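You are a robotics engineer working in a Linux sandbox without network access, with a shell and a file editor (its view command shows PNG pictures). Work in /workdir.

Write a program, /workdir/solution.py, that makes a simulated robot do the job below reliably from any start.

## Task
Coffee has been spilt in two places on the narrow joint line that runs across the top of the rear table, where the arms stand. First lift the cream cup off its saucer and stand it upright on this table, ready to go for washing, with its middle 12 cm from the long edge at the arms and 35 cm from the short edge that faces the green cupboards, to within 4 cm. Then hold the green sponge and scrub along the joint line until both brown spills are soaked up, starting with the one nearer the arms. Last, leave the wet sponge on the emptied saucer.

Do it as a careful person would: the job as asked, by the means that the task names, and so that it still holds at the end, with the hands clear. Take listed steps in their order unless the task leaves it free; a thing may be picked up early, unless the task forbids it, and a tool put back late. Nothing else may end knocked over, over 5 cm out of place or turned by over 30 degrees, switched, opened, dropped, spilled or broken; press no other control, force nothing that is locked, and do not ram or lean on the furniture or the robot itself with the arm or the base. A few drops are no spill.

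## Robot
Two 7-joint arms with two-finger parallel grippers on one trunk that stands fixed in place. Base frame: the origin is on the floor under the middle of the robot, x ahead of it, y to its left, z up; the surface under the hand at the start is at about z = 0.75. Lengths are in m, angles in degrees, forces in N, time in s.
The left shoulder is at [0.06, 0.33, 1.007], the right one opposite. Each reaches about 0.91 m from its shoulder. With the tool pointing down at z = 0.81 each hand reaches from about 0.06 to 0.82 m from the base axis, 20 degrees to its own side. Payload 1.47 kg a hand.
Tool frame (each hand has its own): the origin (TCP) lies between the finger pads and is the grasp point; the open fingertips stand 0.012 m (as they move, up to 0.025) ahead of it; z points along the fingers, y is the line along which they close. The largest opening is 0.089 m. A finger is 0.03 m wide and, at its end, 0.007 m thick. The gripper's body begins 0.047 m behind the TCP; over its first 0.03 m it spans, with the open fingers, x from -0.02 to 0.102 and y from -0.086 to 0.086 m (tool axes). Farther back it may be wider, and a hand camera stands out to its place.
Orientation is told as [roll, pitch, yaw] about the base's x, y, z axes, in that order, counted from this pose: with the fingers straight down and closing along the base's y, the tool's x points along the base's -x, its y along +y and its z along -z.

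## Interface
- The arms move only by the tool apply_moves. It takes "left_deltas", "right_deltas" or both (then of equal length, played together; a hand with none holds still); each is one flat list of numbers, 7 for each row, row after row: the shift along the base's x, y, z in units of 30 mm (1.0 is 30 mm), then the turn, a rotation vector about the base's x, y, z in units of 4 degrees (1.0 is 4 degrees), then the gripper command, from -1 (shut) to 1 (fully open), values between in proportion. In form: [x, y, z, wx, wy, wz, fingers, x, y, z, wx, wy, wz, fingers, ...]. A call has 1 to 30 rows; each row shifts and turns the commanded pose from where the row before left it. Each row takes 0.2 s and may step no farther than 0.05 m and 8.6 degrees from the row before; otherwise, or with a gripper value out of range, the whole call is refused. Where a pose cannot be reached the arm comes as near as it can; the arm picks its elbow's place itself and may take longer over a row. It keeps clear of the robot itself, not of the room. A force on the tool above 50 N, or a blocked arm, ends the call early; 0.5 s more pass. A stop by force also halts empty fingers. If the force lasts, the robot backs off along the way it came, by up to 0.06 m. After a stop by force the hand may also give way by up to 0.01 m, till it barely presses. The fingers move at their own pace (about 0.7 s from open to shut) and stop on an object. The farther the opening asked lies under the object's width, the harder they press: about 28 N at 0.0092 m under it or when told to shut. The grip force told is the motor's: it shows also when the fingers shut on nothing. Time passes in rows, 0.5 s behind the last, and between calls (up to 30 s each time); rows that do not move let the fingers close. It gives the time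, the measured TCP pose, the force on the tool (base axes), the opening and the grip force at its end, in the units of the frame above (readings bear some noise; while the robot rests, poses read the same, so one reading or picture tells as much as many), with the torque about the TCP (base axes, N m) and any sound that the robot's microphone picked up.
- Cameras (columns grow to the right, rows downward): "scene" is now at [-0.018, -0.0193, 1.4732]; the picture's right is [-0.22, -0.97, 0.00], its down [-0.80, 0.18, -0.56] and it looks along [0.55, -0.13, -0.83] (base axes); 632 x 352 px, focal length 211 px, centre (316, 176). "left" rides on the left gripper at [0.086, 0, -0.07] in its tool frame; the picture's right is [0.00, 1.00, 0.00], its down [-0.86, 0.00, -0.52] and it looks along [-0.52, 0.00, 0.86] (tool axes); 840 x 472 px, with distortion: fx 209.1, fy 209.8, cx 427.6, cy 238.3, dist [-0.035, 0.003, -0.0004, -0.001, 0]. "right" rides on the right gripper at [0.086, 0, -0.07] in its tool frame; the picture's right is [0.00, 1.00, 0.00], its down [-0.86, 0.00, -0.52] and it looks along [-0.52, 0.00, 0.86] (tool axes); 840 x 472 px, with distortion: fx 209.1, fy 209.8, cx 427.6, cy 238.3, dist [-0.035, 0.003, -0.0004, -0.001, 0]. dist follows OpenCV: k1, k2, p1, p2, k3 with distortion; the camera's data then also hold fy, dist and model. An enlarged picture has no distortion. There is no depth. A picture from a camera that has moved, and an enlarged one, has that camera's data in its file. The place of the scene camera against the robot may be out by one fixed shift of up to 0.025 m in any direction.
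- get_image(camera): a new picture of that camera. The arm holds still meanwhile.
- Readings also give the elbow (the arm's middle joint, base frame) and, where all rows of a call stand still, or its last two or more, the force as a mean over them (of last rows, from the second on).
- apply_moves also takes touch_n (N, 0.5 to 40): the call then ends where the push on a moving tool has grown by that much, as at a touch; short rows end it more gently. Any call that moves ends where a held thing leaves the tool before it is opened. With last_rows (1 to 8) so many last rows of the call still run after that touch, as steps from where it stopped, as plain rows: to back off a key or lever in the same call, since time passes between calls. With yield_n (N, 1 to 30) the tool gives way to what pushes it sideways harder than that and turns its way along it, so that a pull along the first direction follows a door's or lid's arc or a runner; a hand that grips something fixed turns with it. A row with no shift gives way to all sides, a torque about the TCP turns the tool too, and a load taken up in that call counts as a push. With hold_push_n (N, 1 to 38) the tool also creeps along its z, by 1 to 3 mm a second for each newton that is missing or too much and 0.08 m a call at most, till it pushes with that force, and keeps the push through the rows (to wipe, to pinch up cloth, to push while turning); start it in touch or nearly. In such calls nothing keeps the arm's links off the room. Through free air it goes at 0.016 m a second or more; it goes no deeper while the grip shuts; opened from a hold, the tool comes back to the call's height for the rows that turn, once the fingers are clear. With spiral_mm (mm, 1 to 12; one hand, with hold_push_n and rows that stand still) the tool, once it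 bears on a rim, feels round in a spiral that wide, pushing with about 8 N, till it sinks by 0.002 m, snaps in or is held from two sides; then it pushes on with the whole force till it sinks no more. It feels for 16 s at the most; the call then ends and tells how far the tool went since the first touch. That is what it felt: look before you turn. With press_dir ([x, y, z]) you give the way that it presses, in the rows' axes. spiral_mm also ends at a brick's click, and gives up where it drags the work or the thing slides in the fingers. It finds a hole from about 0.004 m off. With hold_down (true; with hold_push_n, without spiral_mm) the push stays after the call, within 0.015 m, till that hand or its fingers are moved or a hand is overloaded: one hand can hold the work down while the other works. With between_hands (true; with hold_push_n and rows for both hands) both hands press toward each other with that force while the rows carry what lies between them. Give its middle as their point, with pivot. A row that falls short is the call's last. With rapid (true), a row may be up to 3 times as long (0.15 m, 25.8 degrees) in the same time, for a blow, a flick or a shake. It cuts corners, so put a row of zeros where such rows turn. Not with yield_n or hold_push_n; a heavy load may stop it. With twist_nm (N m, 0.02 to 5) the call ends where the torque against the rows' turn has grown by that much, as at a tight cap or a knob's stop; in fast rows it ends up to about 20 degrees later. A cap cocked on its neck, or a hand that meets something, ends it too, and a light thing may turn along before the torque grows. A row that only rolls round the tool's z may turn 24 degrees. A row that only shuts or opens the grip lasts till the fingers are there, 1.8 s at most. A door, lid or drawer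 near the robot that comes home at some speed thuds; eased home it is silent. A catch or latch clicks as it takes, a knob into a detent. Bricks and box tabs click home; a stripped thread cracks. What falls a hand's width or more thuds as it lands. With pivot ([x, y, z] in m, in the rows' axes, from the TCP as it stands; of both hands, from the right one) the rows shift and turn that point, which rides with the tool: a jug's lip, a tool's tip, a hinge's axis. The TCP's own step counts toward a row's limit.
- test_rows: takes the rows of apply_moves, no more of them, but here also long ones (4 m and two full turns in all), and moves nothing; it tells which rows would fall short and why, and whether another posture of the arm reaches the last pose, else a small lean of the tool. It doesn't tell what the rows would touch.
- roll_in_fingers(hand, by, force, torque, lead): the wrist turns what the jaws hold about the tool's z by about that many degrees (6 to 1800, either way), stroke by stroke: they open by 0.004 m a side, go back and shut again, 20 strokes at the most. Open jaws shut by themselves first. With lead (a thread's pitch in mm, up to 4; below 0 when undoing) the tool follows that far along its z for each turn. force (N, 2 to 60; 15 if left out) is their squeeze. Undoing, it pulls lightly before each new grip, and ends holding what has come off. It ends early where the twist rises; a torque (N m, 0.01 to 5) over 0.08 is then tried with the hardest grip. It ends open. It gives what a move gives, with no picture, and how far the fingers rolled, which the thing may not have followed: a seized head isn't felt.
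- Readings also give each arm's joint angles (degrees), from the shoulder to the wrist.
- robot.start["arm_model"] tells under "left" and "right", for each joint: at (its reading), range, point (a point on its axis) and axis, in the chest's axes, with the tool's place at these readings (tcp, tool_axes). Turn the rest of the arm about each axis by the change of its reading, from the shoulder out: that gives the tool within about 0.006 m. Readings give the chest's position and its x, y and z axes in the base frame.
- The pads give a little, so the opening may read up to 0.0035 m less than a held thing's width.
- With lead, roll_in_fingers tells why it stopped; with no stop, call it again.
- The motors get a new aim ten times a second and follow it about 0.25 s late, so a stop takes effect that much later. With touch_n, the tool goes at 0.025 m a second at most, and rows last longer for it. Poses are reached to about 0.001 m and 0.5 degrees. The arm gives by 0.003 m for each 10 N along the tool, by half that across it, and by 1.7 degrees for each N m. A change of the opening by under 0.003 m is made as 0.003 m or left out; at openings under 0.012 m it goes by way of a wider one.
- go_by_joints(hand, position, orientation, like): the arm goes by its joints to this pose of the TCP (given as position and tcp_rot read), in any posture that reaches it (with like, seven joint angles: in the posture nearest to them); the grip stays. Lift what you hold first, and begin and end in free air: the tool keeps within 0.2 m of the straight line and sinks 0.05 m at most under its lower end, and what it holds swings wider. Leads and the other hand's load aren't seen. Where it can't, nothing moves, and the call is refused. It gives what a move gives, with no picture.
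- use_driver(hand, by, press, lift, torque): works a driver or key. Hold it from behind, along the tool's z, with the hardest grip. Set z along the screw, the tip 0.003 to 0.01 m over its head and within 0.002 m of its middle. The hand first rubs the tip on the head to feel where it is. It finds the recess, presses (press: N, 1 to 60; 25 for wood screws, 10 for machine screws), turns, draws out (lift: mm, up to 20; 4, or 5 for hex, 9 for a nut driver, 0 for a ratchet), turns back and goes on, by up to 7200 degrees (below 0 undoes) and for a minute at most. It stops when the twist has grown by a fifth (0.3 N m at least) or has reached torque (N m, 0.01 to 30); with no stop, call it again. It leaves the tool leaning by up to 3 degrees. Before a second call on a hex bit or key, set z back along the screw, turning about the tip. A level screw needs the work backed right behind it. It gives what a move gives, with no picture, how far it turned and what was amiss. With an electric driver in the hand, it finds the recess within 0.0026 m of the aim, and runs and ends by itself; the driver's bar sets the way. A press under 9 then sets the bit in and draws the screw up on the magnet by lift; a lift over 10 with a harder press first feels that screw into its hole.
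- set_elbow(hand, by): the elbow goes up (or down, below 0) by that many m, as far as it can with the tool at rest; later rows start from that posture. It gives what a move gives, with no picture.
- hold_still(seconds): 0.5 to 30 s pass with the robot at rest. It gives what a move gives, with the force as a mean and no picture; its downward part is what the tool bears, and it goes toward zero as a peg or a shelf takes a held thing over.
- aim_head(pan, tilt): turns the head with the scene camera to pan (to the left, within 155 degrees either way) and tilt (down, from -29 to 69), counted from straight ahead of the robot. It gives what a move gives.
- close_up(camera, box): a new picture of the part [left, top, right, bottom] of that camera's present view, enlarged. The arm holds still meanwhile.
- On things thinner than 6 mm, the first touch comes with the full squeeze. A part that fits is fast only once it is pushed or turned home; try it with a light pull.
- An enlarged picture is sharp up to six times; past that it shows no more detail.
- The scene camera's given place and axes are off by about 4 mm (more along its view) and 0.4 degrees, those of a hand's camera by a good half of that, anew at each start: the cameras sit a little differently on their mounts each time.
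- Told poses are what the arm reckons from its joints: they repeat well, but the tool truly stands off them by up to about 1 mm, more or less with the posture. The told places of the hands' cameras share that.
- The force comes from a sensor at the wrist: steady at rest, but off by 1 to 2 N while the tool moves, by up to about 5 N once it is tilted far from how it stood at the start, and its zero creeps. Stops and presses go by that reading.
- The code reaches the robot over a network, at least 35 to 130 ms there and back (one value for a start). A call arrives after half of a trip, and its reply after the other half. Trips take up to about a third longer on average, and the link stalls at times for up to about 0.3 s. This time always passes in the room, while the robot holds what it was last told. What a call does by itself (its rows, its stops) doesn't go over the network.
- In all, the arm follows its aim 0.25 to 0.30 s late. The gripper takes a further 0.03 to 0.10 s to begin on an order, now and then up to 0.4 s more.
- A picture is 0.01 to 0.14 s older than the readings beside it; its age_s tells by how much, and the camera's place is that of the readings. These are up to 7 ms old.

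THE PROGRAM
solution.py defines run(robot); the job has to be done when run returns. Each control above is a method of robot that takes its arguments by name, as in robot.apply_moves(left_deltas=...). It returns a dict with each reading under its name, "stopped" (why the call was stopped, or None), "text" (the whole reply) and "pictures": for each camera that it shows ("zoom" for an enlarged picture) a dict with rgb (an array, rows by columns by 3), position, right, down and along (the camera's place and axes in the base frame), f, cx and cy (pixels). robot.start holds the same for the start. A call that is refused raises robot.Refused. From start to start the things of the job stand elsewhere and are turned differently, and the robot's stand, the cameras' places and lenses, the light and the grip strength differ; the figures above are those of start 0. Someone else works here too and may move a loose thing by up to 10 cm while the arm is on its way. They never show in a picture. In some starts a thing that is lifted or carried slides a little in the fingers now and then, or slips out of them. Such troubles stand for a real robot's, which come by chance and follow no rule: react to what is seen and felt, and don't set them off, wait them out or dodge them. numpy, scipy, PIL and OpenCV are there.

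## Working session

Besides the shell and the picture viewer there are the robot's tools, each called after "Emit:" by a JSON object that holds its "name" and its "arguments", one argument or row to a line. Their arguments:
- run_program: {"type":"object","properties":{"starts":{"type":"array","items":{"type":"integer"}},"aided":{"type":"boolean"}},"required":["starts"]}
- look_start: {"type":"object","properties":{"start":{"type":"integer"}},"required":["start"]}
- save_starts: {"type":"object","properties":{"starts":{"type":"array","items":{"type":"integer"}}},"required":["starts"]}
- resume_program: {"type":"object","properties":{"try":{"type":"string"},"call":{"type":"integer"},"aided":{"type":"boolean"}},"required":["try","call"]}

Start 0 reads:
time: 0.0
left_position: [0.3563, 0.1631, 1.0933]
left_tcp_rot: [0.1, 0.0, 0.0]
left_wrist_force: [0.0, 0.0, 0.0]
left_torque: [0.0, 0.0, 0.0]
left_grip_width: 0.0888
left_finger_force: 0.1
left_joint angles: [61.3, -29.6, -23.5, 121.1, -11.4, 86.5, -138.7]
left_elbow: [0.029, 0.4301, 1.286]
right_position: [0.3767, -0.1065, 1.0968]
right_tcp_rot: [0.0, 0.1, -0.1]
right_wrist_force: [0.0, 0.0, 0.0]
right_torque: [0.0, 0.0, 0.0]
right_grip_width: 0.0888
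right_finger_force: 0.1
right_joint angles: [51.3, -17.8, -13.3, 113.2, -4.0, 84.3, -140.9]
right_elbow: [0.0441, -0.3689, 1.302]
chest position: [-0.0001, 0.0001, 1.007]
chest axes: [[1.0, 0.0, 0.0], [0.0, 1.0, 0.0], [0.0, 0.0, 1.0]]
head pan, tilt: [-12.9, 55.6]
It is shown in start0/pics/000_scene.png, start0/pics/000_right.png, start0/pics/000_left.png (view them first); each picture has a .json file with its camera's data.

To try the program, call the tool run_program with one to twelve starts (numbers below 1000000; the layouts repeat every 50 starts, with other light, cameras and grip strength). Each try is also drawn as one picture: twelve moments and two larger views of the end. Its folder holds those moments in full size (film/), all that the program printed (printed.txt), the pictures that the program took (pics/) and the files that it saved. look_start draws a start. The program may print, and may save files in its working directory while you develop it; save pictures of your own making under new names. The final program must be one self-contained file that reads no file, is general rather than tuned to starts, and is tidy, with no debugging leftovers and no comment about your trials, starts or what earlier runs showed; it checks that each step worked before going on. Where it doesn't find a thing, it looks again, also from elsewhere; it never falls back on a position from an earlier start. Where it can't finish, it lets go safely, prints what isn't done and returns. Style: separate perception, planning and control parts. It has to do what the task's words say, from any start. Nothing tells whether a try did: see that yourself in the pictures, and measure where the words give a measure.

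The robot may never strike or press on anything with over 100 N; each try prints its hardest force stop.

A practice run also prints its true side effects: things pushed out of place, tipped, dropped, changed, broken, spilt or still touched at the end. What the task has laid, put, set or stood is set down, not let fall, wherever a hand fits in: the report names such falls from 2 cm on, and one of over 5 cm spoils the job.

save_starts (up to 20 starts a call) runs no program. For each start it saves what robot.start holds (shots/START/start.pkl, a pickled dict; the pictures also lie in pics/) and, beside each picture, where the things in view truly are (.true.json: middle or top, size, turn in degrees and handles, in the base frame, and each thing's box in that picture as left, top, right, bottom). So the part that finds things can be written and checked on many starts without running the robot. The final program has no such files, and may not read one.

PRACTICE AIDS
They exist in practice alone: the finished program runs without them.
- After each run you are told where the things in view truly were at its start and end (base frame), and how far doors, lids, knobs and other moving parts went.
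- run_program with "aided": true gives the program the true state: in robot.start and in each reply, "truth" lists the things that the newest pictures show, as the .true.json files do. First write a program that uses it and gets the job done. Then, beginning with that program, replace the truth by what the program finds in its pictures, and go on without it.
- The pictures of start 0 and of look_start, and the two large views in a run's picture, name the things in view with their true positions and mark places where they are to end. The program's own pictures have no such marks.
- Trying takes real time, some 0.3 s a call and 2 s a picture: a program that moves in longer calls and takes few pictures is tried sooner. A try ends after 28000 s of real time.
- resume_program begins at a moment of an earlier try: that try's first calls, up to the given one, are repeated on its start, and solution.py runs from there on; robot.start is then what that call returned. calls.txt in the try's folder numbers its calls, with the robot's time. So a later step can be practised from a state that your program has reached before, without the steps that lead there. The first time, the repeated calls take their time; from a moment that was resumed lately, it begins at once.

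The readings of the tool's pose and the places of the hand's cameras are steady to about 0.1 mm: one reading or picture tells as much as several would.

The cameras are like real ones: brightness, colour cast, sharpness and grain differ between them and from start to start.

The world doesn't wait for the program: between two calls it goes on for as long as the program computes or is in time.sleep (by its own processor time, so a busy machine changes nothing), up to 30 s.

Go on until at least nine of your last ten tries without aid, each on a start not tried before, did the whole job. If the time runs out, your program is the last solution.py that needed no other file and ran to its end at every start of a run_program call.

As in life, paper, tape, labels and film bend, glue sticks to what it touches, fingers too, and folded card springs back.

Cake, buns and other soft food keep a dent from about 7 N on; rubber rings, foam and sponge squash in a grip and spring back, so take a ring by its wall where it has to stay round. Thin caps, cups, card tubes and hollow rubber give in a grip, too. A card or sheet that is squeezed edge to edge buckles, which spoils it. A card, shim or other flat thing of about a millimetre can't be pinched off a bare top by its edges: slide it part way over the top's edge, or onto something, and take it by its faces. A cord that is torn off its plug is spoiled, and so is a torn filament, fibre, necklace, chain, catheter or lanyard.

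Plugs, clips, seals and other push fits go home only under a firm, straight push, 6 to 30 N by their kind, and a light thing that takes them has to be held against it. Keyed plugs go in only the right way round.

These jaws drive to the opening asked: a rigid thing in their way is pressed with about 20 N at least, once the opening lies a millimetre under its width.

```bash
cd /workdir; ls -laR . | head -50; cat start0/pics/*.json; nproc; free -g; python3 -V
```

```text
.:
total 16
drwxr-xr-x  4 agent agent 4096 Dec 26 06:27 .
drwxr-xr-x 22 root  root  4096 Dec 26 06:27 ..
drwxr-xr-x  2 agent agent 4096 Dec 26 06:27 pics
drwxr-xr-x  3 agent agent 4096 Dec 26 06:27 start0

./pics:
total 8
drwxr-xr-x 2 agent agent 4096 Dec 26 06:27 .
drwxr-xr-x 4 agent agent 4096 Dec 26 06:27 ..

./start0:
total 12
drwxr-xr-x 3 agent agent 4096 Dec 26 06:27 .
drwxr-xr-x 4 agent agent 4096 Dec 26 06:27 ..
drwxr-xr-x 2 agent agent 4096 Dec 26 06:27 pics

./start0/pics:
total 1420
drwxr-xr-x 2 agent agent   4096 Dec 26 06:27 .
drwxr-xr-x 3 agent agent   4096 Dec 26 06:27 ..
-rw-r--r-- 1 agent agent    272 Jan  1  1970 000_left.json
-rw-r--r-- 1 agent agent 540335 Jan  1  1970 000_left.png
-rw-r--r-- 1 agent agent    274 Jan  1  1970 000_right.json
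-rw-r--r-- 1 agent agent 529154 Jan  1  1970 000_right.png
-rw-r--r-- 1 agent agent    200 Jan  1  1970 000_scene.json
-rw-r--r-- 1 agent agent 359564 Jan  1  1970 000_scene.png
{"position": [0.2702, 0.1629, 1.1639], "right": [0.0006, 1.0, 0.0023], "down": [0.8558, -0.0016, 0.5172], "along": [0.5172, 0.0016, -0.8558], "f": 209.1, "cx": 427.6, "cy": 238.3, "fy": 209.8, "dist": [-0.035, 0.003, -0.0004, -0.001, 0], "model": "radial", "age_s": 0.042}{"position": [0.2905, -0.1067, 1.1678], "right": [0.0012, 1.0, 0.0004], "down": [0.8563, -0.0012, 0.5166], "along": [0.5166, -0.0003, -0.8563], "f": 209.1, "cx": 427.6, "cy": 238.3, "fy": 209.8, "dist": [-0.035, 0.003, -0.0004, -0.001, 0], "model": "radial", "age_s": 0.048}{"position": [-0.018, -0.0193, 1.4732], "right": [-0.2228, -0.9749, 0.0], "down": [-0.8048, 0.1839, -0.5644], "along": [0.5502, -0.1257, -0.8255], "f": 211.1, "cx": 316.0, "cy": 176.0, "age_s": 0.034}2
               total        used        free      shared  buff/cache   available
Mem:               3           0           3           0           0           3
Swap:              0           0           0
Python 3.13.15
```

View /workdir/start0/pics/000_scene.png

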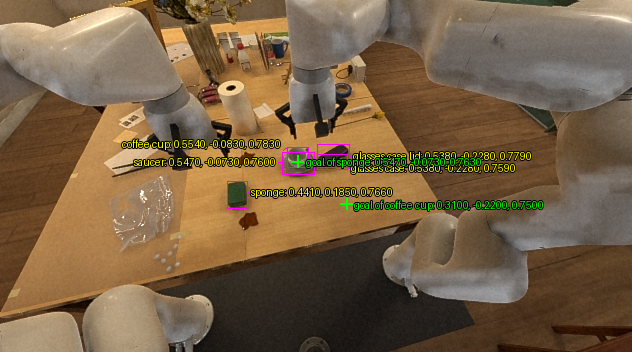

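View /workdir/start0/pics/000_right.png

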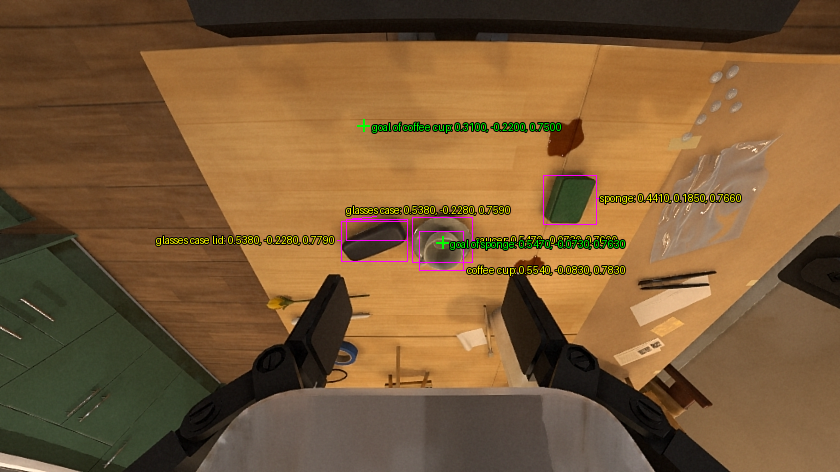

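View /workdir/start0/pics/000_left.png

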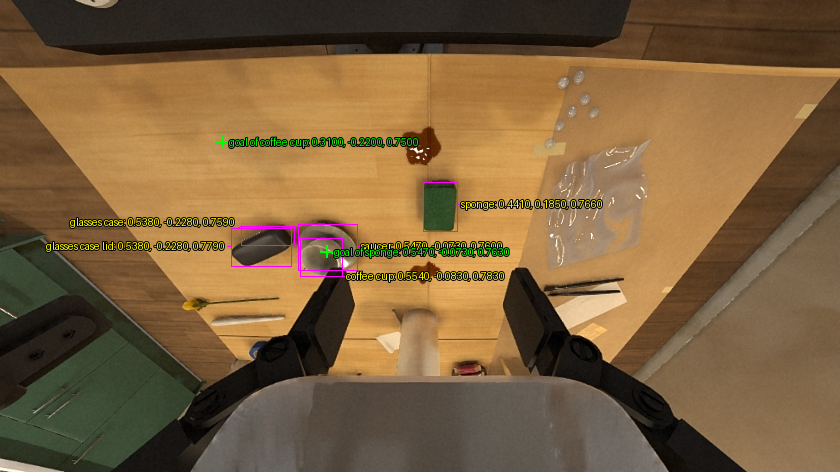

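Emit:
{"name": "save_starts", "arguments": {
  "starts": [0,1,2,3,4,5,6,7,8,9,10,11,12,13,14,15,16,17,18,19]
}}

```text
shots/0: start.pkl, pics/000_scene.true.json, pics/000_right.true.json, pics/000_left.true.json
shots/1: start.pkl, pics/000_scene.true.json, pics/000_right.true.json, pics/000_left.true.json
shots/2: start.pkl, pics/000_scene.true.json, pics/000_right.true.json, pics/000_left.true.json
shots/3: start.pkl, pics/000_scene.true.json, pics/000_right.true.json, pics/000_left.true.json
shots/4: start.pkl, pics/000_scene.true.json, pics/000_right.true.json, pics/000_left.true.json
shots/5: start.pkl, pics/000_scene.true.json, pics/000_right.true.json, pics/000_left.true.json
shots/6: start.pkl, pics/000_scene.true.json, pics/000_right.true.json, pics/000_left.true.json
shots/7: start.pkl, pics/000_scene.true.json, pics/000_right.true.json, pics/000_left.true.json
shots/8: start.pkl, pics/000_scene.true.json, pics/000_right.true.json, pics/000_left.true.json
shots/9: start.pkl, pics/000_scene.true.json, pics/000_right.true.json, pics/000_left.true.json
shots/10: start.pkl, pics/000_scene.true.json, pics/000_right.true.json, pics/000_left.true.json
shots/11: start.pkl, pics/000_scene.true.json, pics/000_right.true.json, pics/000_left.true.json
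shots/12: start.pkl, pics/000_scene.true.json, pics/000_right.true.json, pics/000_left.true.json
shots/13: start.pkl, pics/000_scene.true.json, pics/000_right.true.json, pics/000_left.true.json
shots/14: start.pkl, pics/000_scene.true.json, pics/000_right.true.json, pics/000_left.true.json
shots/15: start.pkl, pics/000_scene.true.json, pics/000_right.true.json, pics/000_left.true.json
shots/16: start.pkl, pics/000_scene.true.json, pics/000_right.true.json, pics/000_left.true.json
shots/17: start.pkl, pics/000_scene.true.json, pics/000_right.true.json, pics/000_left.true.json
shots/18: start.pkl, pics/000_scene.true.json, pics/000_right.true.json, pics/000_left.true.json
shots/19: start.pkl, pics/000_scene.true.json, pics/000_right.true.json, pics/000_left.true.json
```

```bash
cd /workdir; ls shots/0 shots/0/pics; cat shots/0/pics/000_right.true.json; echo; python3 -c "
import pickle
d=pickle.load(open('shots/0/start.pkl','rb'))
for k,v in d.items():
    if k=='pictures':
        for c,p in v.items(): print(c,{a:(b if a!='rgb' else b.shape) for a,b in p.items()})
    else: print(k,repr(v))
"; pip list 2>/dev/null
```

```text
shots/0:
pics
start.pkl

shots/0/pics:
000_left.json
000_left.png
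000_left.true.json
000_right.json
000_right.png
000_right.true.json
000_scene.json
000_scene.png
000_scene.true.json
{"time_s": 0.0, "things": [{"name": "coffee cup", "centre": [0.554, -0.083, 0.783], "size": [0.108, 0.082, 0.057], "yaw": -55.0, "tilt": 0, "foot_top_z": [0.755, 0.812], "box": [419, 231, 463, 270]}, {"name": "rear table", "top": [0.557, 0.15, 0.75], "size": [1.4, 0.692], "yaw": 90.0}, {"name": "sponge", "centre": [0.441, 0.185, 0.766], "corners": [[0.397, 0.216, 0.779], [0.396, 0.156, 0.753], [0.485, 0.154, 0.753], [0.486, 0.214, 0.767]], "top_z": 0.782, "box": [543, 175, 596, 224]}, {"name": "saucer", "centre": [0.547, -0.073, 0.76], "size": [0.136, 0.133, 0.021], "yaw": 90.0, "tilt": 0, "foot_top_z": [0.75, 0.771], "box": [412, 217, 472, 262]}, {"name": "glasses case lid", "centre": [0.538, -0.228, 0.779], "handles": [[0.564, -0.216, 0.774]], "moves": "turns", "axis": [0.41, -0.91, 0.0], "pivot": [0.509, -0.241, 0.768], "now": -0.0, "shut_open": [0.0, 95.0], "box": [341, 221, 407, 261]}, {"name": "glasses case", "centre": [0.538, -0.228, 0.759], "size": [0.15, 0.06, 0.018], "yaw": 114.0, "tilt": 0, "foot_top_z": [0.75, 0.768], "box": [346, 219, 407, 240]}]}
stopped None
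text 'time: 0.0\nleft_position: [0.3563, 0.1631, 1.0933]\nleft_tcp_rot: [0.1, 0.0, 0.0]\nleft_wrist_force: [0.0, 0.0, 0.0]\nleft_torque: [0.0, 0.0, 0.0]\nleft_grip_width: 0.0888\nleft_finger_force: 0.1\nleft_joint angles: [61.3, -29.6, -23.5, 121.1, -11.4, 86.5, -138.7]\nleft_elbow: [0.029, 0.4301, 1.286]\nright_position: [0.3767, -0.1065, 1.0968]\nright_tcp_rot: [0.0, 0.1, -0.1]\nright_wrist_force: [0.0, 0.0, 0.0]\nright_torque: [0.0, 0.0, 0.0]\nright_grip_width: 0.0888\nright_finger_force: 0.1\nright_joint angles: [51.3, -17.8, -13.3, 113.2, -4.0, 84.3, -140.9]\nright_elbow: [0.0441, -0.3689, 1.302]\nchest position: [-0.0001, 0.0001, 1.007]\nchest axes: [[1.0, 0.0, 0.0], [0.0, 1.0, 0.0], [0.0, 0.0, 1.0]]\nhead pan, tilt: [-12.9, 55.6]'
time 0.0
left_position [0.3563, 0.1631, 1.0933]
left_tcp_rot [0.1, 0.0, 0.0]
left_wrist_force [0.0, 0.0, 0.0]
left_torque [0.0, 0.0, 0.0]
left_grip_width 0.0888
left_finger_force 0.1
left_joint angles [61.3, -29.6, -23.5, 121.1, -11.4, 86.5, -138.7]
left_elbow [0.029, 0.4301, 1.286]
right_position [0.3767, -0.1065, 1.0968]
right_tcp_rot [0.0, 0.1, -0.1]
right_wrist_force [0.0, 0.0, 0.0]
right_torque [0.0, 0.0, 0.0]
right_grip_width 0.0888
right_finger_force 0.1
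right_joint angles [51.3, -17.8, -13.3, 113.2, -4.0, 84.3, -140.9]
right_elbow [0.0441, -0.3689, 1.302]
chest position [-0.0001, 0.0001, 1.007]
chest axes [[1.0, 0.0, 0.0], [0.0, 1.0, 0.0], [0.0, 0.0, 1.0]]
head pan, tilt [-12.9, 55.6]
scene {'position': array([-0.018 , -0.0193,  1.4732]), 'right': array([-0.2228, -0.9749,  0.    ]), 'down': array([-0.8048,  0.1839, -0.5644]), 'along': array([ 0.5502, -0.1257, -0.8255]), 'f': 211.1, 'cx': 316.0, 'cy': 176.0, 'age_s': 0.034, 'rgb': (352, 632, 3)}
right {'position': array([ 0.2905, -0.1067,  1.1678]), 'right': array([1.2e-03, 1.0e+00, 4.0e-04]), 'down': array([ 0.8563, -0.0012,  0.5166]), 'along': array([ 5.166e-01, -3.000e-04, -8.563e-01]), 'f': 209.1, 'cx': 427.6, 'cy': 238.3, 'fy': 209.8, 'dist': array([-0.035 ,  0.003 , -0.0004, -0.001 ,  0.    ]), 'model': 'radial', 'age_s': 0.048, 'rgb': (472, 840, 3)}
left {'position': array([0.2702, 0.1629, 1.1639]), 'right': array([6.0e-04, 1.0e+00, 2.3e-03]), 'down': array([ 0.8558, -0.0016,  0.5172]), 'along': array([ 0.5172,  0.0016, -0.8558]), 'f': 209.1, 'cx': 427.6, 'cy': 238.3, 'fy': 209.8, 'dist': array([-0.035 ,  0.003 , -0.0004, -0.001 ,  0.    ]), 'model': 'radial', 'age_s': 0.042, 'rgb': (472, 840, 3)}
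arm_model {'left': {'at': [61.32, -29.62, -23.48, 121.13, -11.42, 86.55, -138.69], 'range': [[-175.0, 175.0], [-116.0, 118.0], [-175.0, 175.0], [-3.0, 181.0], [-175.0, 175.0], [-95.0, 178.0], [-175.0, 175.0]], 'point': [[0.06, 0.33, 0.0], [0.06, 0.33, 0.0], [-0.0095, 0.457, 0.2547], [0.0289, 0.4304, 0.2785], [0.2992, 0.213, 0.3333], [0.2992, 0.213, 0.3333], [0.3562, 0.1629, 0.2362]], 'axis': [[0.0, 0.0, -1.0], [0.8773, 0.48, 0.0], [0.2372, -0.4336, -0.8693], [0.6383, 0.7441, -0.197], [-0.7495, 0.6592, 0.0615], [0.6605, 0.7509, 0.0006], [0.0006, -0.0013, 1.0]], 'slides': [False, False, False, False, False, False, False], 'tcp': [0.3562, 0.1631, 0.0864], 'tool_axes': [[-1.0, 0.0004, 0.0006], [0.0004, 1.0, 0.0013], [-0.0006, 0.0013, -1.0]]}, 'right': {'at': [51.29, -17.8, -13.28, 113.2, -4.02, 84.25, -140.89], 'range': [[-175.0, 175.0], [-116.0, 118.0], [-175.0, 175.0], [-3.0, 181.0], [-175.0, 175.0], [-95.0, 178.0], [-175.0, 175.0]], 'point': [[0.06, -0.33, 0.0], [0.06, -0.33, 0.0], [0.004, -0.3999, 0.279], [0.0438, -0.3695, 0.2946], [0.318, -0.1542, 0.3367], [0.318, -0.1542, 0.3367], [0.3769, -0.1064, 0.2396]], 'axis': [[0.0, 0.0, 1.0], [-0.7803, 0.6254, 0.0], [-0.1912, -0.2385, 0.9521], [-0.6226, 0.7794, 0.0702], [0.7728, 0.6265, -0.1016], [-0.6297, 0.7768, 0.0005], [-0.0015, -0.0006, -1.0]], 'slides': [False, False, False, False, False, False, False], 'tcp': [0.3767, -0.1065, 0.0898], 'tool_axes': [[-1.0, 0.0013, 0.0015], [0.0013, 1.0, -0.0006], [-0.0015, -0.0006, -1.0]]}}
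```

```bash
cd /workdir; cat > summ.py <<'E'
import pickle,json,glob,sys,os
for s in sorted(int(x) for x in os.listdir('shots')):
    d=pickle.load(open(f'shots/{s}/start.pkl','rb'))
    T={}
    for c in ('scene','right','left'):
        for t in json.load(open(f'shots/{s}/pics/000_{c}.true.json'))['things']: T.setdefault(t['name'],t)
    print(s,'L',d['left_position'],d['left_tcp_rot'],'R',d['right_position'],d['head pan, tilt'])
    for n,t in T.items():
        print('   ',n,{k:v for k,v in t.items() if k not in('name','box','handles','axis','pivot','shut_open','moves','now')})
E
python3 summ.py; python3 -c "import cv2,scipy,numpy;print(cv2.__version__,scipy.__version__,numpy.__version__)"
```

```text
0 L [0.3563, 0.1631, 1.0933] [0.1, 0.0, 0.0] R [0.3767, -0.1065, 1.0968] [-12.9, 55.6]
    coffee cup {'centre': [0.554, -0.083, 0.783], 'size': [0.108, 0.082, 0.057], 'yaw': -55.0, 'tilt': 0, 'foot_top_z': [0.755, 0.812]}
    rear table {'top': [0.557, 0.15, 0.75], 'size': [1.4, 0.692], 'yaw': 90.0}
    sponge {'centre': [0.441, 0.185, 0.766], 'corners': [[0.397, 0.216, 0.779], [0.396, 0.156, 0.753], [0.485, 0.154, 0.753], [0.486, 0.214, 0.767]], 'top_z': 0.782}
    saucer {'centre': [0.547, -0.073, 0.76], 'size': [0.136, 0.133, 0.021], 'yaw': 90.0, 'tilt': 0, 'foot_top_z': [0.75, 0.771]}
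    glasses case lid {'centre': [0.538, -0.228, 0.779]}
    glasses case {'centre': [0.538, -0.228, 0.759], 'size': [0.15, 0.06, 0.018], 'yaw': 114.0, 'tilt': 0, 'foot_top_z': [0.75, 0.768]}
1 L [0.4674, 0.2634, 1.0288] [0.0, 0.0, -0.1] R [0.4501, -0.1082, 1.0368] [-24.2, 64.3]
    coffee cup {'centre': [0.52, -0.033, 0.783], 'size': [0.108, 0.082, 0.057], 'yaw': -55.0, 'tilt': 0, 'foot_top_z': [0.755, 0.812]}
    rear table {'top': [0.607, 0.2, 0.75], 'size': [1.4, 0.692], 'yaw': 90.0}
    sponge {'centre': [0.353, 0.032, 0.766], 'corners': [[0.31, -0.001, 0.779], [0.367, -0.02, 0.753], [0.396, 0.065, 0.753], [0.339, 0.084, 0.767]], 'top_z': 0.782}
    saucer {'centre': [0.513, -0.023, 0.76], 'size': [0.136, 0.133, 0.021], 'yaw': 90.0, 'tilt': 0, 'foot_top_z': [0.75, 0.771]}
    glasses case lid {'centre': [0.504, -0.178, 0.779]}
    glasses case {'centre': [0.504, -0.178, 0.759], 'size': [0.15, 0.06, 0.018], 'yaw': 114.0, 'tilt': 0, 'foot_top_z': [0.75, 0.768]}
    glass pebble {'centre': [0.317, 0.464, 0.753], 'size': [0.018, 0.017, 0.006], 'yaw': 170.0, 'tilt': 0, 'foot_top_z': [0.75, 0.756]}
    plastic wrapping film {'centre': [0.508, 0.58, 0.754], 'corners': [[0.354, 0.624, 0.762], [0.417, 0.472, 0.774], [0.67, 0.526, 0.758], [0.592, 0.729, 0.754]], 'top_z': 0.782, 'own_corners': [[0.67, 0.526, 0.758], [0.592, 0.729, 0.754], [0.354, 0.624, 0.762], [0.425, 0.471, 0.782]], 'lies_open': 0.9}
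    kitchen roll {'centre': [0.869, 0.188, 0.862], 'size': [0.108, 0.105, 0.225], 'yaw': 90.0, 'tilt': 0, 'foot_top_z': [0.75, 0.975]}
2 L [0.4326, 0.1644, 1.0168] [0.0, 0.0, 0.0] R [0.4455, -0.206, 0.9933] [-29.9, 65.7]
    coffee cup {'centre': [0.515, -0.033, 0.783], 'size': [0.108, 0.082, 0.057], 'yaw': -55.0, 'tilt': 0, 'foot_top_z': [0.755, 0.812]}
    rear table {'top': [0.557, 0.2, 0.75], 'size': [1.4, 0.692], 'yaw': 90.0}
    sponge {'centre': [0.316, -0.028, 0.766], 'corners': [[0.267, -0.049, 0.767], [0.317, -0.082, 0.753], [0.365, -0.006, 0.753], [0.315, 0.026, 0.753]], 'top_z': 0.782}
    saucer {'centre': [0.508, -0.023, 0.76], 'size': [0.136, 0.133, 0.021], 'yaw': 90.0, 'tilt': 0, 'foot_top_z': [0.75, 0.771]}
    glasses case lid {'centre': [0.499, -0.178, 0.779]}
    glasses case {'centre': [0.499, -0.178, 0.759], 'size': [0.15, 0.06, 0.018], 'yaw': 114.0, 'tilt': 0, 'foot_top_z': [0.75, 0.768]}
    kitchen roll {'centre': [0.819, 0.189, 0.862], 'size': [0.108, 0.105, 0.225], 'yaw': 90.0, 'tilt': 0, 'foot_top_z': [0.75, 0.975]}
    glass pebble {'centre': [0.225, 0.435, 0.753], 'size': [0.018, 0.017, 0.006], 'yaw': -110.0, 'tilt': 0, 'foot_top_z': [0.75, 0.756]}
3 L [0.4257, 0.1822, 1.0688] [0.0, 0.0, 0.0] R [0.415, -0.2043, 1.0872] [-22.9, 50.4]
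    coffee cup {'centre': [0.693, -0.082, 0.783], 'size': [0.108, 0.082, 0.057], 'yaw': -55.0, 'tilt': 0, 'foot_top_z': [0.755, 0.812]}
    rear table {'top': [0.607, 0.15, 0.75], 'size': [1.4, 0.692], 'yaw': 90.0}
    sponge {'centre': [0.501, 0.17, 0.766], 'corners': [[0.447, 0.176, 0.753], [0.475, 0.123, 0.753], [0.554, 0.164, 0.767], [0.527, 0.217, 0.753]], 'top_z': 0.782}
    saucer {'centre': [0.686, -0.073, 0.76], 'size': [0.136, 0.133, 0.021], 'yaw': 90.0, 'tilt': 0, 'foot_top_z': [0.75, 0.771]}
    glasses case lid {'centre': [0.678, -0.228, 0.779]}
    glasses case {'centre': [0.678, -0.228, 0.759], 'size': [0.15, 0.06, 0.018], 'yaw': 114.0, 'tilt': 0, 'foot_top_z': [0.75, 0.768]}
4 L [0.4167, 0.2014, 1.0757] [0.0, 0.0, 0.1] R [0.4118, -0.2102, 1.0486] [-5.6, 54.5]
    coffee cup {'centre': [0.698, -0.121, 0.783], 'size': [0.108, 0.082, 0.057], 'yaw': -55.0, 'tilt': 0, 'foot_top_z': [0.755, 0.812]}
    rear table {'top': [0.657, 0.15, 0.75], 'size': [1.4, 0.692], 'yaw': 90.0}
    sponge {'centre': [0.592, 0.031, 0.766], 'corners': [[0.54, 0.016, 0.753], [0.587, -0.022, 0.767], [0.644, 0.047, 0.779], [0.597, 0.085, 0.753]], 'top_z': 0.782}
    saucer {'centre': [0.691, -0.112, 0.76], 'size': [0.136, 0.133, 0.021], 'yaw': 90.0, 'tilt': 0, 'foot_top_z': [0.75, 0.771]}
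    glasses case lid {'centre': [0.683, -0.267, 0.779]}
    glasses case {'centre': [0.683, -0.267, 0.759], 'size': [0.15, 0.06, 0.018], 'yaw': 114.0, 'tilt': 0, 'foot_top_z': [0.75, 0.768]}
5 L [0.4049, 0.2244, 1.0579] [0.0, 0.0, 0.1] R [0.4337, -0.1623, 0.9981] [-6.6, 60.6]
    coffee cup {'centre': [0.679, -0.032, 0.783], 'size': [0.108, 0.082, 0.057], 'yaw': -55.0, 'tilt': 0, 'foot_top_z': [0.755, 0.812]}
    rear table {'top': [0.607, 0.2, 0.75], 'size': [1.4, 0.692], 'yaw': 90.0}
    sponge {'centre': [0.291, 0.099, 0.766], 'corners': [[0.251, 0.136, 0.767], [0.272, 0.049, 0.753], [0.331, 0.063, 0.767], [0.309, 0.15, 0.779]], 'top_z': 0.782}
    saucer {'centre': [0.672, -0.023, 0.76], 'size': [0.136, 0.133, 0.021], 'yaw': 90.0, 'tilt': 0, 'foot_top_z': [0.75, 0.771]}
    glasses case lid {'centre': [0.664, -0.178, 0.779]}
    glasses case {'centre': [0.664, -0.178, 0.759], 'size': [0.15, 0.06, 0.018], 'yaw': 114.0, 'tilt': 0, 'foot_top_z': [0.75, 0.768]}
6 L [0.4308, 0.17, 1.0194] [0.0, -0.1, 0.0] R [0.4247, -0.1837, 1.0641] [-2.8, 49.2]
    coffee cup {'centre': [0.701, -0.032, 0.783], 'size': [0.108, 0.082, 0.057], 'yaw': -55.0, 'tilt': 0, 'foot_top_z': [0.755, 0.812]}
    rear table {'top': [0.607, 0.2, 0.75], 'size': [1.4, 0.692], 'yaw': 90.0}
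    sponge {'centre': [0.527, -0.075, 0.766], 'corners': [[0.485, -0.109, 0.753], [0.543, -0.126, 0.753], [0.569, -0.041, 0.767], [0.511, -0.023, 0.753]], 'top_z': 0.782}
    saucer {'centre': [0.694, -0.023, 0.76], 'size': [0.136, 0.133, 0.021], 'yaw': 90.0, 'tilt': 0, 'foot_top_z': [0.75, 0.771]}
    glasses case lid {'centre': [0.685, -0.178, 0.779]}
    glasses case {'centre': [0.685, -0.178, 0.759], 'size': [0.15, 0.06, 0.018], 'yaw': 114.0, 'tilt': 0, 'foot_top_z': [0.75, 0.768]}
    glass pebble {'centre': [0.275, 0.435, 0.753], 'size': [0.018, 0.017, 0.006], 'yaw': -110.0, 'tilt': 0, 'foot_top_z': [0.75, 0.756]}
7 L [0.4335, 0.1613, 1.0531] [0.0, 0.0, 0.0] R [0.4268, -0.1785, 1.0491] [-28.7, 54.8]
    coffee cup {'centre': [0.517, -0.033, 0.783], 'size': [0.108, 0.082, 0.057], 'yaw': -55.0, 'tilt': 0, 'foot_top_z': [0.755, 0.812]}
    rear table {'top': [0.607, 0.2, 0.75], 'size': [1.4, 0.692], 'yaw': 90.0}
    sponge {'centre': [0.378, -0.053, 0.766], 'corners': [[0.329, -0.076, 0.753], [0.418, -0.089, 0.767], [0.427, -0.03, 0.753], [0.338, -0.017, 0.753]], 'top_z': 0.782}
    saucer {'centre': [0.51, -0.023, 0.76], 'size': [0.136, 0.133, 0.021], 'yaw': 90.0, 'tilt': 0, 'foot_top_z': [0.75, 0.771]}
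    glasses case lid {'centre': [0.502, -0.178, 0.779]}
    glasses case {'centre': [0.502, -0.178, 0.759], 'size': [0.15, 0.06, 0.018], 'yaw': 114.0, 'tilt': 0, 'foot_top_z': [0.75, 0.768]}
    glass pebble {'centre': [0.275, 0.435, 0.753], 'size': [0.018, 0.017, 0.006], 'yaw': -110.0, 'tilt': 0, 'foot_top_z': [0.75, 0.756]}
8 L [0.4671, 0.3307, 1.0337] [0.3, 0.0, -0.2] R [0.4427, -0.1356, 1.0258] [-27.7, 58.4]
    coffee cup {'centre': [0.598, -0.061, 0.783], 'size': [0.108, 0.082, 0.057], 'yaw': -55.0, 'tilt': 0, 'foot_top_z': [0.755, 0.812]}
    rear table {'top': [0.557, 0.25, 0.75], 'size': [1.4, 0.692], 'yaw': 90.0}
    sponge {'centre': [0.283, 0.131, 0.766], 'corners': [[0.235, 0.155, 0.753], [0.279, 0.077, 0.753], [0.331, 0.107, 0.753], [0.287, 0.185, 0.779]], 'top_z': 0.782}
    saucer {'centre': [0.591, -0.051, 0.76], 'size': [0.136, 0.133, 0.021], 'yaw': 90.0, 'tilt': 0, 'foot_top_z': [0.75, 0.771]}
    glasses case lid {'centre': [0.583, -0.205, 0.779]}
    glasses case {'centre': [0.583, -0.205, 0.759], 'size': [0.15, 0.06, 0.018], 'yaw': 114.0, 'tilt': 0, 'foot_top_z': [0.75, 0.768]}
    glass pebble {'centre': [0.289, 0.499, 0.753], 'size': [0.018, 0.017, 0.006], 'yaw': 130.0, 'tilt': 0, 'foot_top_z': [0.75, 0.756]}
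    kitchen roll {'centre': [0.819, 0.238, 0.862], 'size': [0.108, 0.105, 0.225], 'yaw': 90.0, 'tilt': 0, 'foot_top_z': [0.75, 0.975]}
    plastic wrapping film {'centre': [0.458, 0.63, 0.754], 'corners': [[0.304, 0.674, 0.762], [0.367, 0.522, 0.774], [0.62, 0.576, 0.758], [0.542, 0.779, 0.754]], 'top_z': 0.782, 'own_corners': [[0.62, 0.576, 0.758], [0.542, 0.779, 0.754], [0.304, 0.674, 0.762], [0.375, 0.521, 0.782]], 'lies_open': 0.9}
9 L [0.3499, 0.1763, 1.0978] [0.0, -0.1, 0.0] R [0.4412, -0.1389, 1.0187] [-10.1, 58.3]
    coffee cup {'centre': [0.569, -0.033, 0.783], 'size': [0.108, 0.082, 0.057], 'yaw': -55.0, 'tilt': 0, 'foot_top_z': [0.755, 0.812]}
    rear table {'top': [0.607, 0.2, 0.75], 'size': [1.4, 0.692], 'yaw': 90.0}
    sponge {'centre': [0.398, 0.015, 0.766], 'corners': [[0.358, -0.021, 0.767], [0.416, -0.035, 0.753], [0.438, 0.052, 0.753], [0.38, 0.066, 0.753]], 'top_z': 0.782}
    saucer {'centre': [0.562, -0.023, 0.76], 'size': [0.136, 0.133, 0.021], 'yaw': 90.0, 'tilt': 0, 'foot_top_z': [0.75, 0.771]}
    glasses case lid {'centre': [0.554, -0.178, 0.779]}
    glasses case {'centre': [0.554, -0.178, 0.759], 'size': [0.15, 0.06, 0.018], 'yaw': 114.0, 'tilt': 0, 'foot_top_z': [0.75, 0.768]}
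10 L [0.4041, 0.2253, 1.0784] [0.0, 0.0, 0.1] R [0.4406, -0.1399, 1.046] [-15.9, 46.8]
    coffee cup {'centre': [0.566, -0.033, 0.783], 'size': [0.108, 0.082, 0.057], 'yaw': -55.0, 'tilt': 0, 'foot_top_z': [0.755, 0.812]}
    rear table {'top': [0.607, 0.2, 0.75], 'size': [1.4, 0.692], 'yaw': 90.0}
    sponge {'centre': [0.417, -0.022, 0.766], 'corners': [[0.363, -0.019, 0.753], [0.394, -0.07, 0.753], [0.471, -0.025, 0.767], [0.44, 0.027, 0.753]], 'top_z': 0.782}
    saucer {'centre': [0.559, -0.023, 0.76], 'size': [0.136, 0.133, 0.021], 'yaw': 90.0, 'tilt': 0, 'foot_top_z': [0.75, 0.771]}
    glasses case lid {'centre': [0.55, -0.178, 0.779]}
    glasses case {'centre': [0.55, -0.178, 0.759], 'size': [0.15, 0.06, 0.018], 'yaw': 114.0, 'tilt': 0, 'foot_top_z': [0.75, 0.768]}
    glass pebble {'centre': [0.317, 0.464, 0.753], 'size': [0.018, 0.017, 0.006], 'yaw': 170.0, 'tilt': 0, 'foot_top_z': [0.75, 0.756]}
11 L [0.4069, 0.3352, 1.0779] [-0.1, 0.0, -0.1] R [0.4064, -0.5305, 1.05] [-7.3, 61.0]
    coffee cup {'centre': [0.654, 0.017, 0.783], 'size': [0.108, 0.082, 0.057], 'yaw': -55.0, 'tilt': 0, 'foot_top_z': [0.755, 0.812]}
    rear table {'top': [0.557, 0.25, 0.75], 'size': [1.4, 0.692], 'yaw': 90.0}
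    sponge {'centre': [0.464, 0.257, 0.766], 'corners': [[0.418, 0.284, 0.753], [0.421, 0.225, 0.753], [0.51, 0.229, 0.767], [0.507, 0.289, 0.753]], 'top_z': 0.782}
    saucer {'centre': [0.647, 0.027, 0.76], 'size': [0.136, 0.133, 0.021], 'yaw': 90.0, 'tilt': 0, 'foot_top_z': [0.75, 0.771]}
    plastic wrapping film {'centre': [0.458, 0.63, 0.754], 'corners': [[0.304, 0.674, 0.762], [0.367, 0.522, 0.774], [0.62, 0.576, 0.758], [0.542, 0.779, 0.754]], 'top_z': 0.782, 'own_corners': [[0.62, 0.576, 0.758], [0.542, 0.779, 0.754], [0.304, 0.674, 0.762], [0.375, 0.521, 0.782]], 'lies_open': 0.9}
12 L [0.411, 0.2129, 1.0643] [0.0, 0.0, 0.1] R [0.4407, -0.1405, 1.0084] [-14.6, 52.0]
    coffee cup {'centre': [0.598, -0.089, 0.783], 'size': [0.108, 0.082, 0.057], 'yaw': -55.0, 'tilt': 0, 'foot_top_z': [0.755, 0.812]}
    rear table {'top': [0.557, 0.2, 0.75], 'size': [1.4, 0.692], 'yaw': 90.0}
    sponge {'centre': [0.549, 0.074, 0.766], 'corners': [[0.495, 0.075, 0.753], [0.527, 0.025, 0.767], [0.603, 0.073, 0.779], [0.571, 0.124, 0.753]], 'top_z': 0.782}
    saucer {'centre': [0.591, -0.079, 0.76], 'size': [0.136, 0.133, 0.021], 'yaw': 90.0, 'tilt': 0, 'foot_top_z': [0.75, 0.771]}
    glasses case lid {'centre': [0.583, -0.233, 0.779]}
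    glasses case {'centre': [0.583, -0.233, 0.759], 'size': [0.15, 0.06, 0.018], 'yaw': 114.0, 'tilt': 0, 'foot_top_z': [0.75, 0.768]}
    glass pebble {'centre': [0.318, 0.439, 0.753], 'size': [0.018, 0.017, 0.006], 'yaw': 90.0, 'tilt': 0, 'foot_top_z': [0.75, 0.756]}
13 L [0.4052, 0.2243, 1.056] [0.0, -0.1, -0.1] R [0.4525, -0.0968, 1.0313] [-8.3, 62.8]
    coffee cup {'centre': [0.566, 0.017, 0.783], 'size': [0.108, 0.082, 0.057], 'yaw': -55.0, 'tilt': 0, 'foot_top_z': [0.755, 0.812]}
    rear table {'top': [0.657, 0.25, 0.75], 'size': [1.4, 0.692], 'yaw': 90.0}
    sponge {'centre': [0.411, 0.098, 0.766], 'corners': [[0.366, 0.127, 0.767], [0.367, 0.067, 0.753], [0.456, 0.069, 0.753], [0.455, 0.129, 0.753]], 'top_z': 0.782}
    saucer {'centre': [0.559, 0.027, 0.76], 'size': [0.136, 0.133, 0.021], 'yaw': 90.0, 'tilt': 0, 'foot_top_z': [0.75, 0.771]}
    glasses case lid {'centre': [0.55, -0.128, 0.779]}
    glasses case {'centre': [0.55, -0.128, 0.759], 'size': [0.15, 0.06, 0.018], 'yaw': 114.0, 'tilt': 0, 'foot_top_z': [0.75, 0.768]}
    glass pebble {'centre': [0.326, 0.485, 0.753], 'size': [0.018, 0.017, 0.006], 'yaw': -110.0, 'tilt': 0, 'foot_top_z': [0.75, 0.756]}
14 L [0.5008, 0.3475, 0.9997] [0.1, 0.0, -0.1] R [0.387, -0.0568, 1.066] [-7.4, 52.1]
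    coffee cup {'centre': [0.542, 0.017, 0.783], 'size': [0.108, 0.082, 0.057], 'yaw': -55.0, 'tilt': 0, 'foot_top_z': [0.755, 0.812]}
    rear table {'top': [0.557, 0.25, 0.75], 'size': [1.4, 0.692], 'yaw': 90.0}
    sponge {'centre': [0.304, 0.107, 0.766], 'corners': [[0.258, 0.078, 0.753], [0.313, 0.054, 0.753], [0.35, 0.136, 0.767], [0.295, 0.16, 0.753]], 'top_z': 0.782}
    saucer {'centre': [0.535, 0.027, 0.76], 'size': [0.136, 0.133, 0.021], 'yaw': 90.0, 'tilt': 0, 'foot_top_z': [0.75, 0.771]}
    glasses case lid {'centre': [0.527, -0.128, 0.779]}
    glasses case {'centre': [0.527, -0.128, 0.759], 'size': [0.15, 0.06, 0.018], 'yaw': 114.0, 'tilt': 0, 'foot_top_z': [0.75, 0.768]}
    kitchen roll {'centre': [0.819, 0.238, 0.862], 'size': [0.108, 0.105, 0.225], 'yaw': 90.0, 'tilt': 0, 'foot_top_z': [0.75, 0.975]}
    plastic wrapping film {'centre': [0.458, 0.63, 0.754], 'corners': [[0.304, 0.674, 0.762], [0.367, 0.522, 0.774], [0.62, 0.576, 0.758], [0.542, 0.779, 0.754]], 'top_z': 0.782, 'own_corners': [[0.62, 0.576, 0.758], [0.542, 0.779, 0.754], [0.304, 0.674, 0.762], [0.375, 0.521, 0.782]], 'lies_open': 0.9}
    glass pebble {'centre': [0.226, 0.485, 0.753], 'size': [0.018, 0.017, 0.006], 'yaw': -110.0, 'tilt': 0, 'foot_top_z': [0.75, 0.756]}
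15 L [0.4497, 0.2126, 1.0757] [0.0, 0.0, 0.0] R [0.4237, -0.1871, 1.0649] [-29.0, 64.6]
    coffee cup {'centre': [0.533, -0.033, 0.783], 'size': [0.108, 0.082, 0.057], 'yaw': -55.0, 'tilt': 0, 'foot_top_z': [0.755, 0.812]}
    rear table {'top': [0.607, 0.2, 0.75], 'size': [1.4, 0.692], 'yaw': 90.0}
    sponge {'centre': [0.331, -0.009, 0.766], 'corners': [[0.299, 0.034, 0.753], [0.303, -0.055, 0.753], [0.363, -0.052, 0.753], [0.359, 0.037, 0.779]], 'top_z': 0.782}
    saucer {'centre': [0.526, -0.023, 0.76], 'size': [0.136, 0.133, 0.021], 'yaw': 90.0, 'tilt': 0, 'foot_top_z': [0.75, 0.771]}
    glasses case lid {'centre': [0.517, -0.178, 0.779]}
    glasses case {'centre': [0.517, -0.178, 0.759], 'size': [0.15, 0.06, 0.018], 'yaw': 114.0, 'tilt': 0, 'foot_top_z': [0.75, 0.768]}
16 L [0.4296, 0.1701, 1.0384] [0.0, 0.0, 0.0] R [0.4256, -0.1821, 1.0756] [-23.2, 54.3]
    coffee cup {'centre': [0.59, -0.033, 0.783], 'size': [0.108, 0.082, 0.057], 'yaw': -55.0, 'tilt': 0, 'foot_top_z': [0.755, 0.812]}
    rear table {'top': [0.657, 0.2, 0.75], 'size': [1.4, 0.692], 'yaw': 90.0}
    sponge {'centre': [0.373, -0.015, 0.766], 'corners': [[0.321, 0.0, 0.767], [0.379, -0.068, 0.779], [0.425, -0.029, 0.767], [0.367, 0.039, 0.753]], 'top_z': 0.782}
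    saucer {'centre': [0.583, -0.023, 0.76], 'size': [0.136, 0.133, 0.021], 'yaw': 90.0, 'tilt': 0, 'foot_top_z': [0.75, 0.771]}
    glasses case lid {'centre': [0.574, -0.178, 0.779]}
    glasses case {'centre': [0.574, -0.178, 0.759], 'size': [0.15, 0.06, 0.018], 'yaw': 114.0, 'tilt': 0, 'foot_top_z': [0.75, 0.768]}
17 L [0.3746, 0.1138, 1.0881] [0.1, 0.1, 0.1] R [0.3628, -0.1461, 1.0892] [-30.6, 56.1]
    coffee cup {'centre': [0.542, -0.083, 0.783], 'size': [0.108, 0.082, 0.057], 'yaw': -55.0, 'tilt': 0, 'foot_top_z': [0.755, 0.812]}
    rear table {'top': [0.557, 0.15, 0.75], 'size': [1.4, 0.692], 'yaw': 90.0}
    sponge {'centre': [0.377, -0.051, 0.766], 'corners': [[0.323, -0.046, 0.753], [0.352, -0.099, 0.767], [0.431, -0.055, 0.779], [0.402, -0.003, 0.753]], 'top_z': 0.782}
    saucer {'centre': [0.535, -0.073, 0.76], 'size': [0.136, 0.133, 0.021], 'yaw': 90.0, 'tilt': 0, 'foot_top_z': [0.75, 0.771]}
    glasses case lid {'centre': [0.526, -0.228, 0.779]}
    glasses case {'centre': [0.526, -0.228, 0.759], 'size': [0.15, 0.06, 0.018], 'yaw': 114.0, 'tilt': 0, 'foot_top_z': [0.75, 0.768]}
18 L [0.4468, 0.1199, 1.0477] [0.0, 0.0, 0.0] R [0.4949, -0.2534, 1.0147] [-29.1, 54.1]
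    coffee cup {'centre': [0.698, -0.122, 0.783], 'size': [0.108, 0.082, 0.057], 'yaw': -55.0, 'tilt': 0, 'foot_top_z': [0.755, 0.812]}
    rear table {'top': [0.657, 0.15, 0.75], 'size': [1.4, 0.692], 'yaw': 90.0}
    sponge {'centre': [0.378, -0.018, 0.766], 'corners': [[0.325, -0.006, 0.767], [0.347, -0.062, 0.753], [0.431, -0.03, 0.753], [0.409, 0.026, 0.753]], 'top_z': 0.782}
    saucer {'centre': [0.691, -0.113, 0.76], 'size': [0.136, 0.133, 0.021], 'yaw': 90.0, 'tilt': 0, 'foot_top_z': [0.75, 0.771]}
    glasses case lid {'centre': [0.683, -0.267, 0.779]}
    glasses case {'centre': [0.683, -0.267, 0.759], 'size': [0.15, 0.06, 0.018], 'yaw': 114.0, 'tilt': 0, 'foot_top_z': [0.75, 0.768]}
    glass pebble {'centre': [0.418, 0.389, 0.753], 'size': [0.018, 0.017, 0.006], 'yaw': 90.0, 'tilt': 0, 'foot_top_z': [0.75, 0.756]}
19 L [0.4227, 0.1884, 1.0423] [0.1, 0.0, 0.0] R [0.364, -0.145, 1.086] [-7.6, 59.8]
    coffee cup {'centre': [0.594, -0.033, 0.783], 'size': [0.108, 0.082, 0.057], 'yaw': -55.0, 'tilt': 0, 'foot_top_z': [0.755, 0.812]}
    rear table {'top': [0.607, 0.2, 0.75], 'size': [1.4, 0.692], 'yaw': 90.0}
    sponge {'centre': [0.484, 0.135, 0.766], 'corners': [[0.442, 0.17, 0.767], [0.468, 0.084, 0.753], [0.525, 0.101, 0.767], [0.5, 0.187, 0.779]], 'top_z': 0.782}
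    saucer {'centre': [0.587, -0.023, 0.76], 'size': [0.136, 0.133, 0.021], 'yaw': 90.0, 'tilt': 0, 'foot_top_z': [0.75, 0.771]}
    glasses case lid {'centre': [0.578, -0.178, 0.779]}
    glasses case {'centre': [0.578, -0.178, 0.759], 'size': [0.15, 0.06, 0.018], 'yaw': 114.0, 'tilt': 0, 'foot_top_z': [0.75, 0.768]}
4.12.0 1.16.1 2.3.5
```

```bash
cd /workdir; cat > mont.py <<'E'
import pickle,sys,numpy as np,cv2
cam=sys.argv[1]; ss=[int(x) for x in sys.argv[3:]]
ims=[]
for s in ss:
    d=pickle.load(open(f'shots/{s}/start.pkl','rb'))
    im=d['pictures'][cam]['rgb'][:,:,::-1].copy()
    cv2.putText(im,str(s),(5,20),0,0.7,(0,255,255),2)
    ims.append(im)
n=2
while len(ims)%n: ims.append(ims[0]*0)
cv2.imwrite(sys.argv[2],np.vstack([np.hstack(ims[i:i+n]) for i in range(0,len(ims),n)]))
E
python3 mont.py right pics/m1.png 0 1 2 3 4 5; python3 mont.py scene pics/m2.png 0 1 2 3 4 5 6 7
```

```text
(no output)
```

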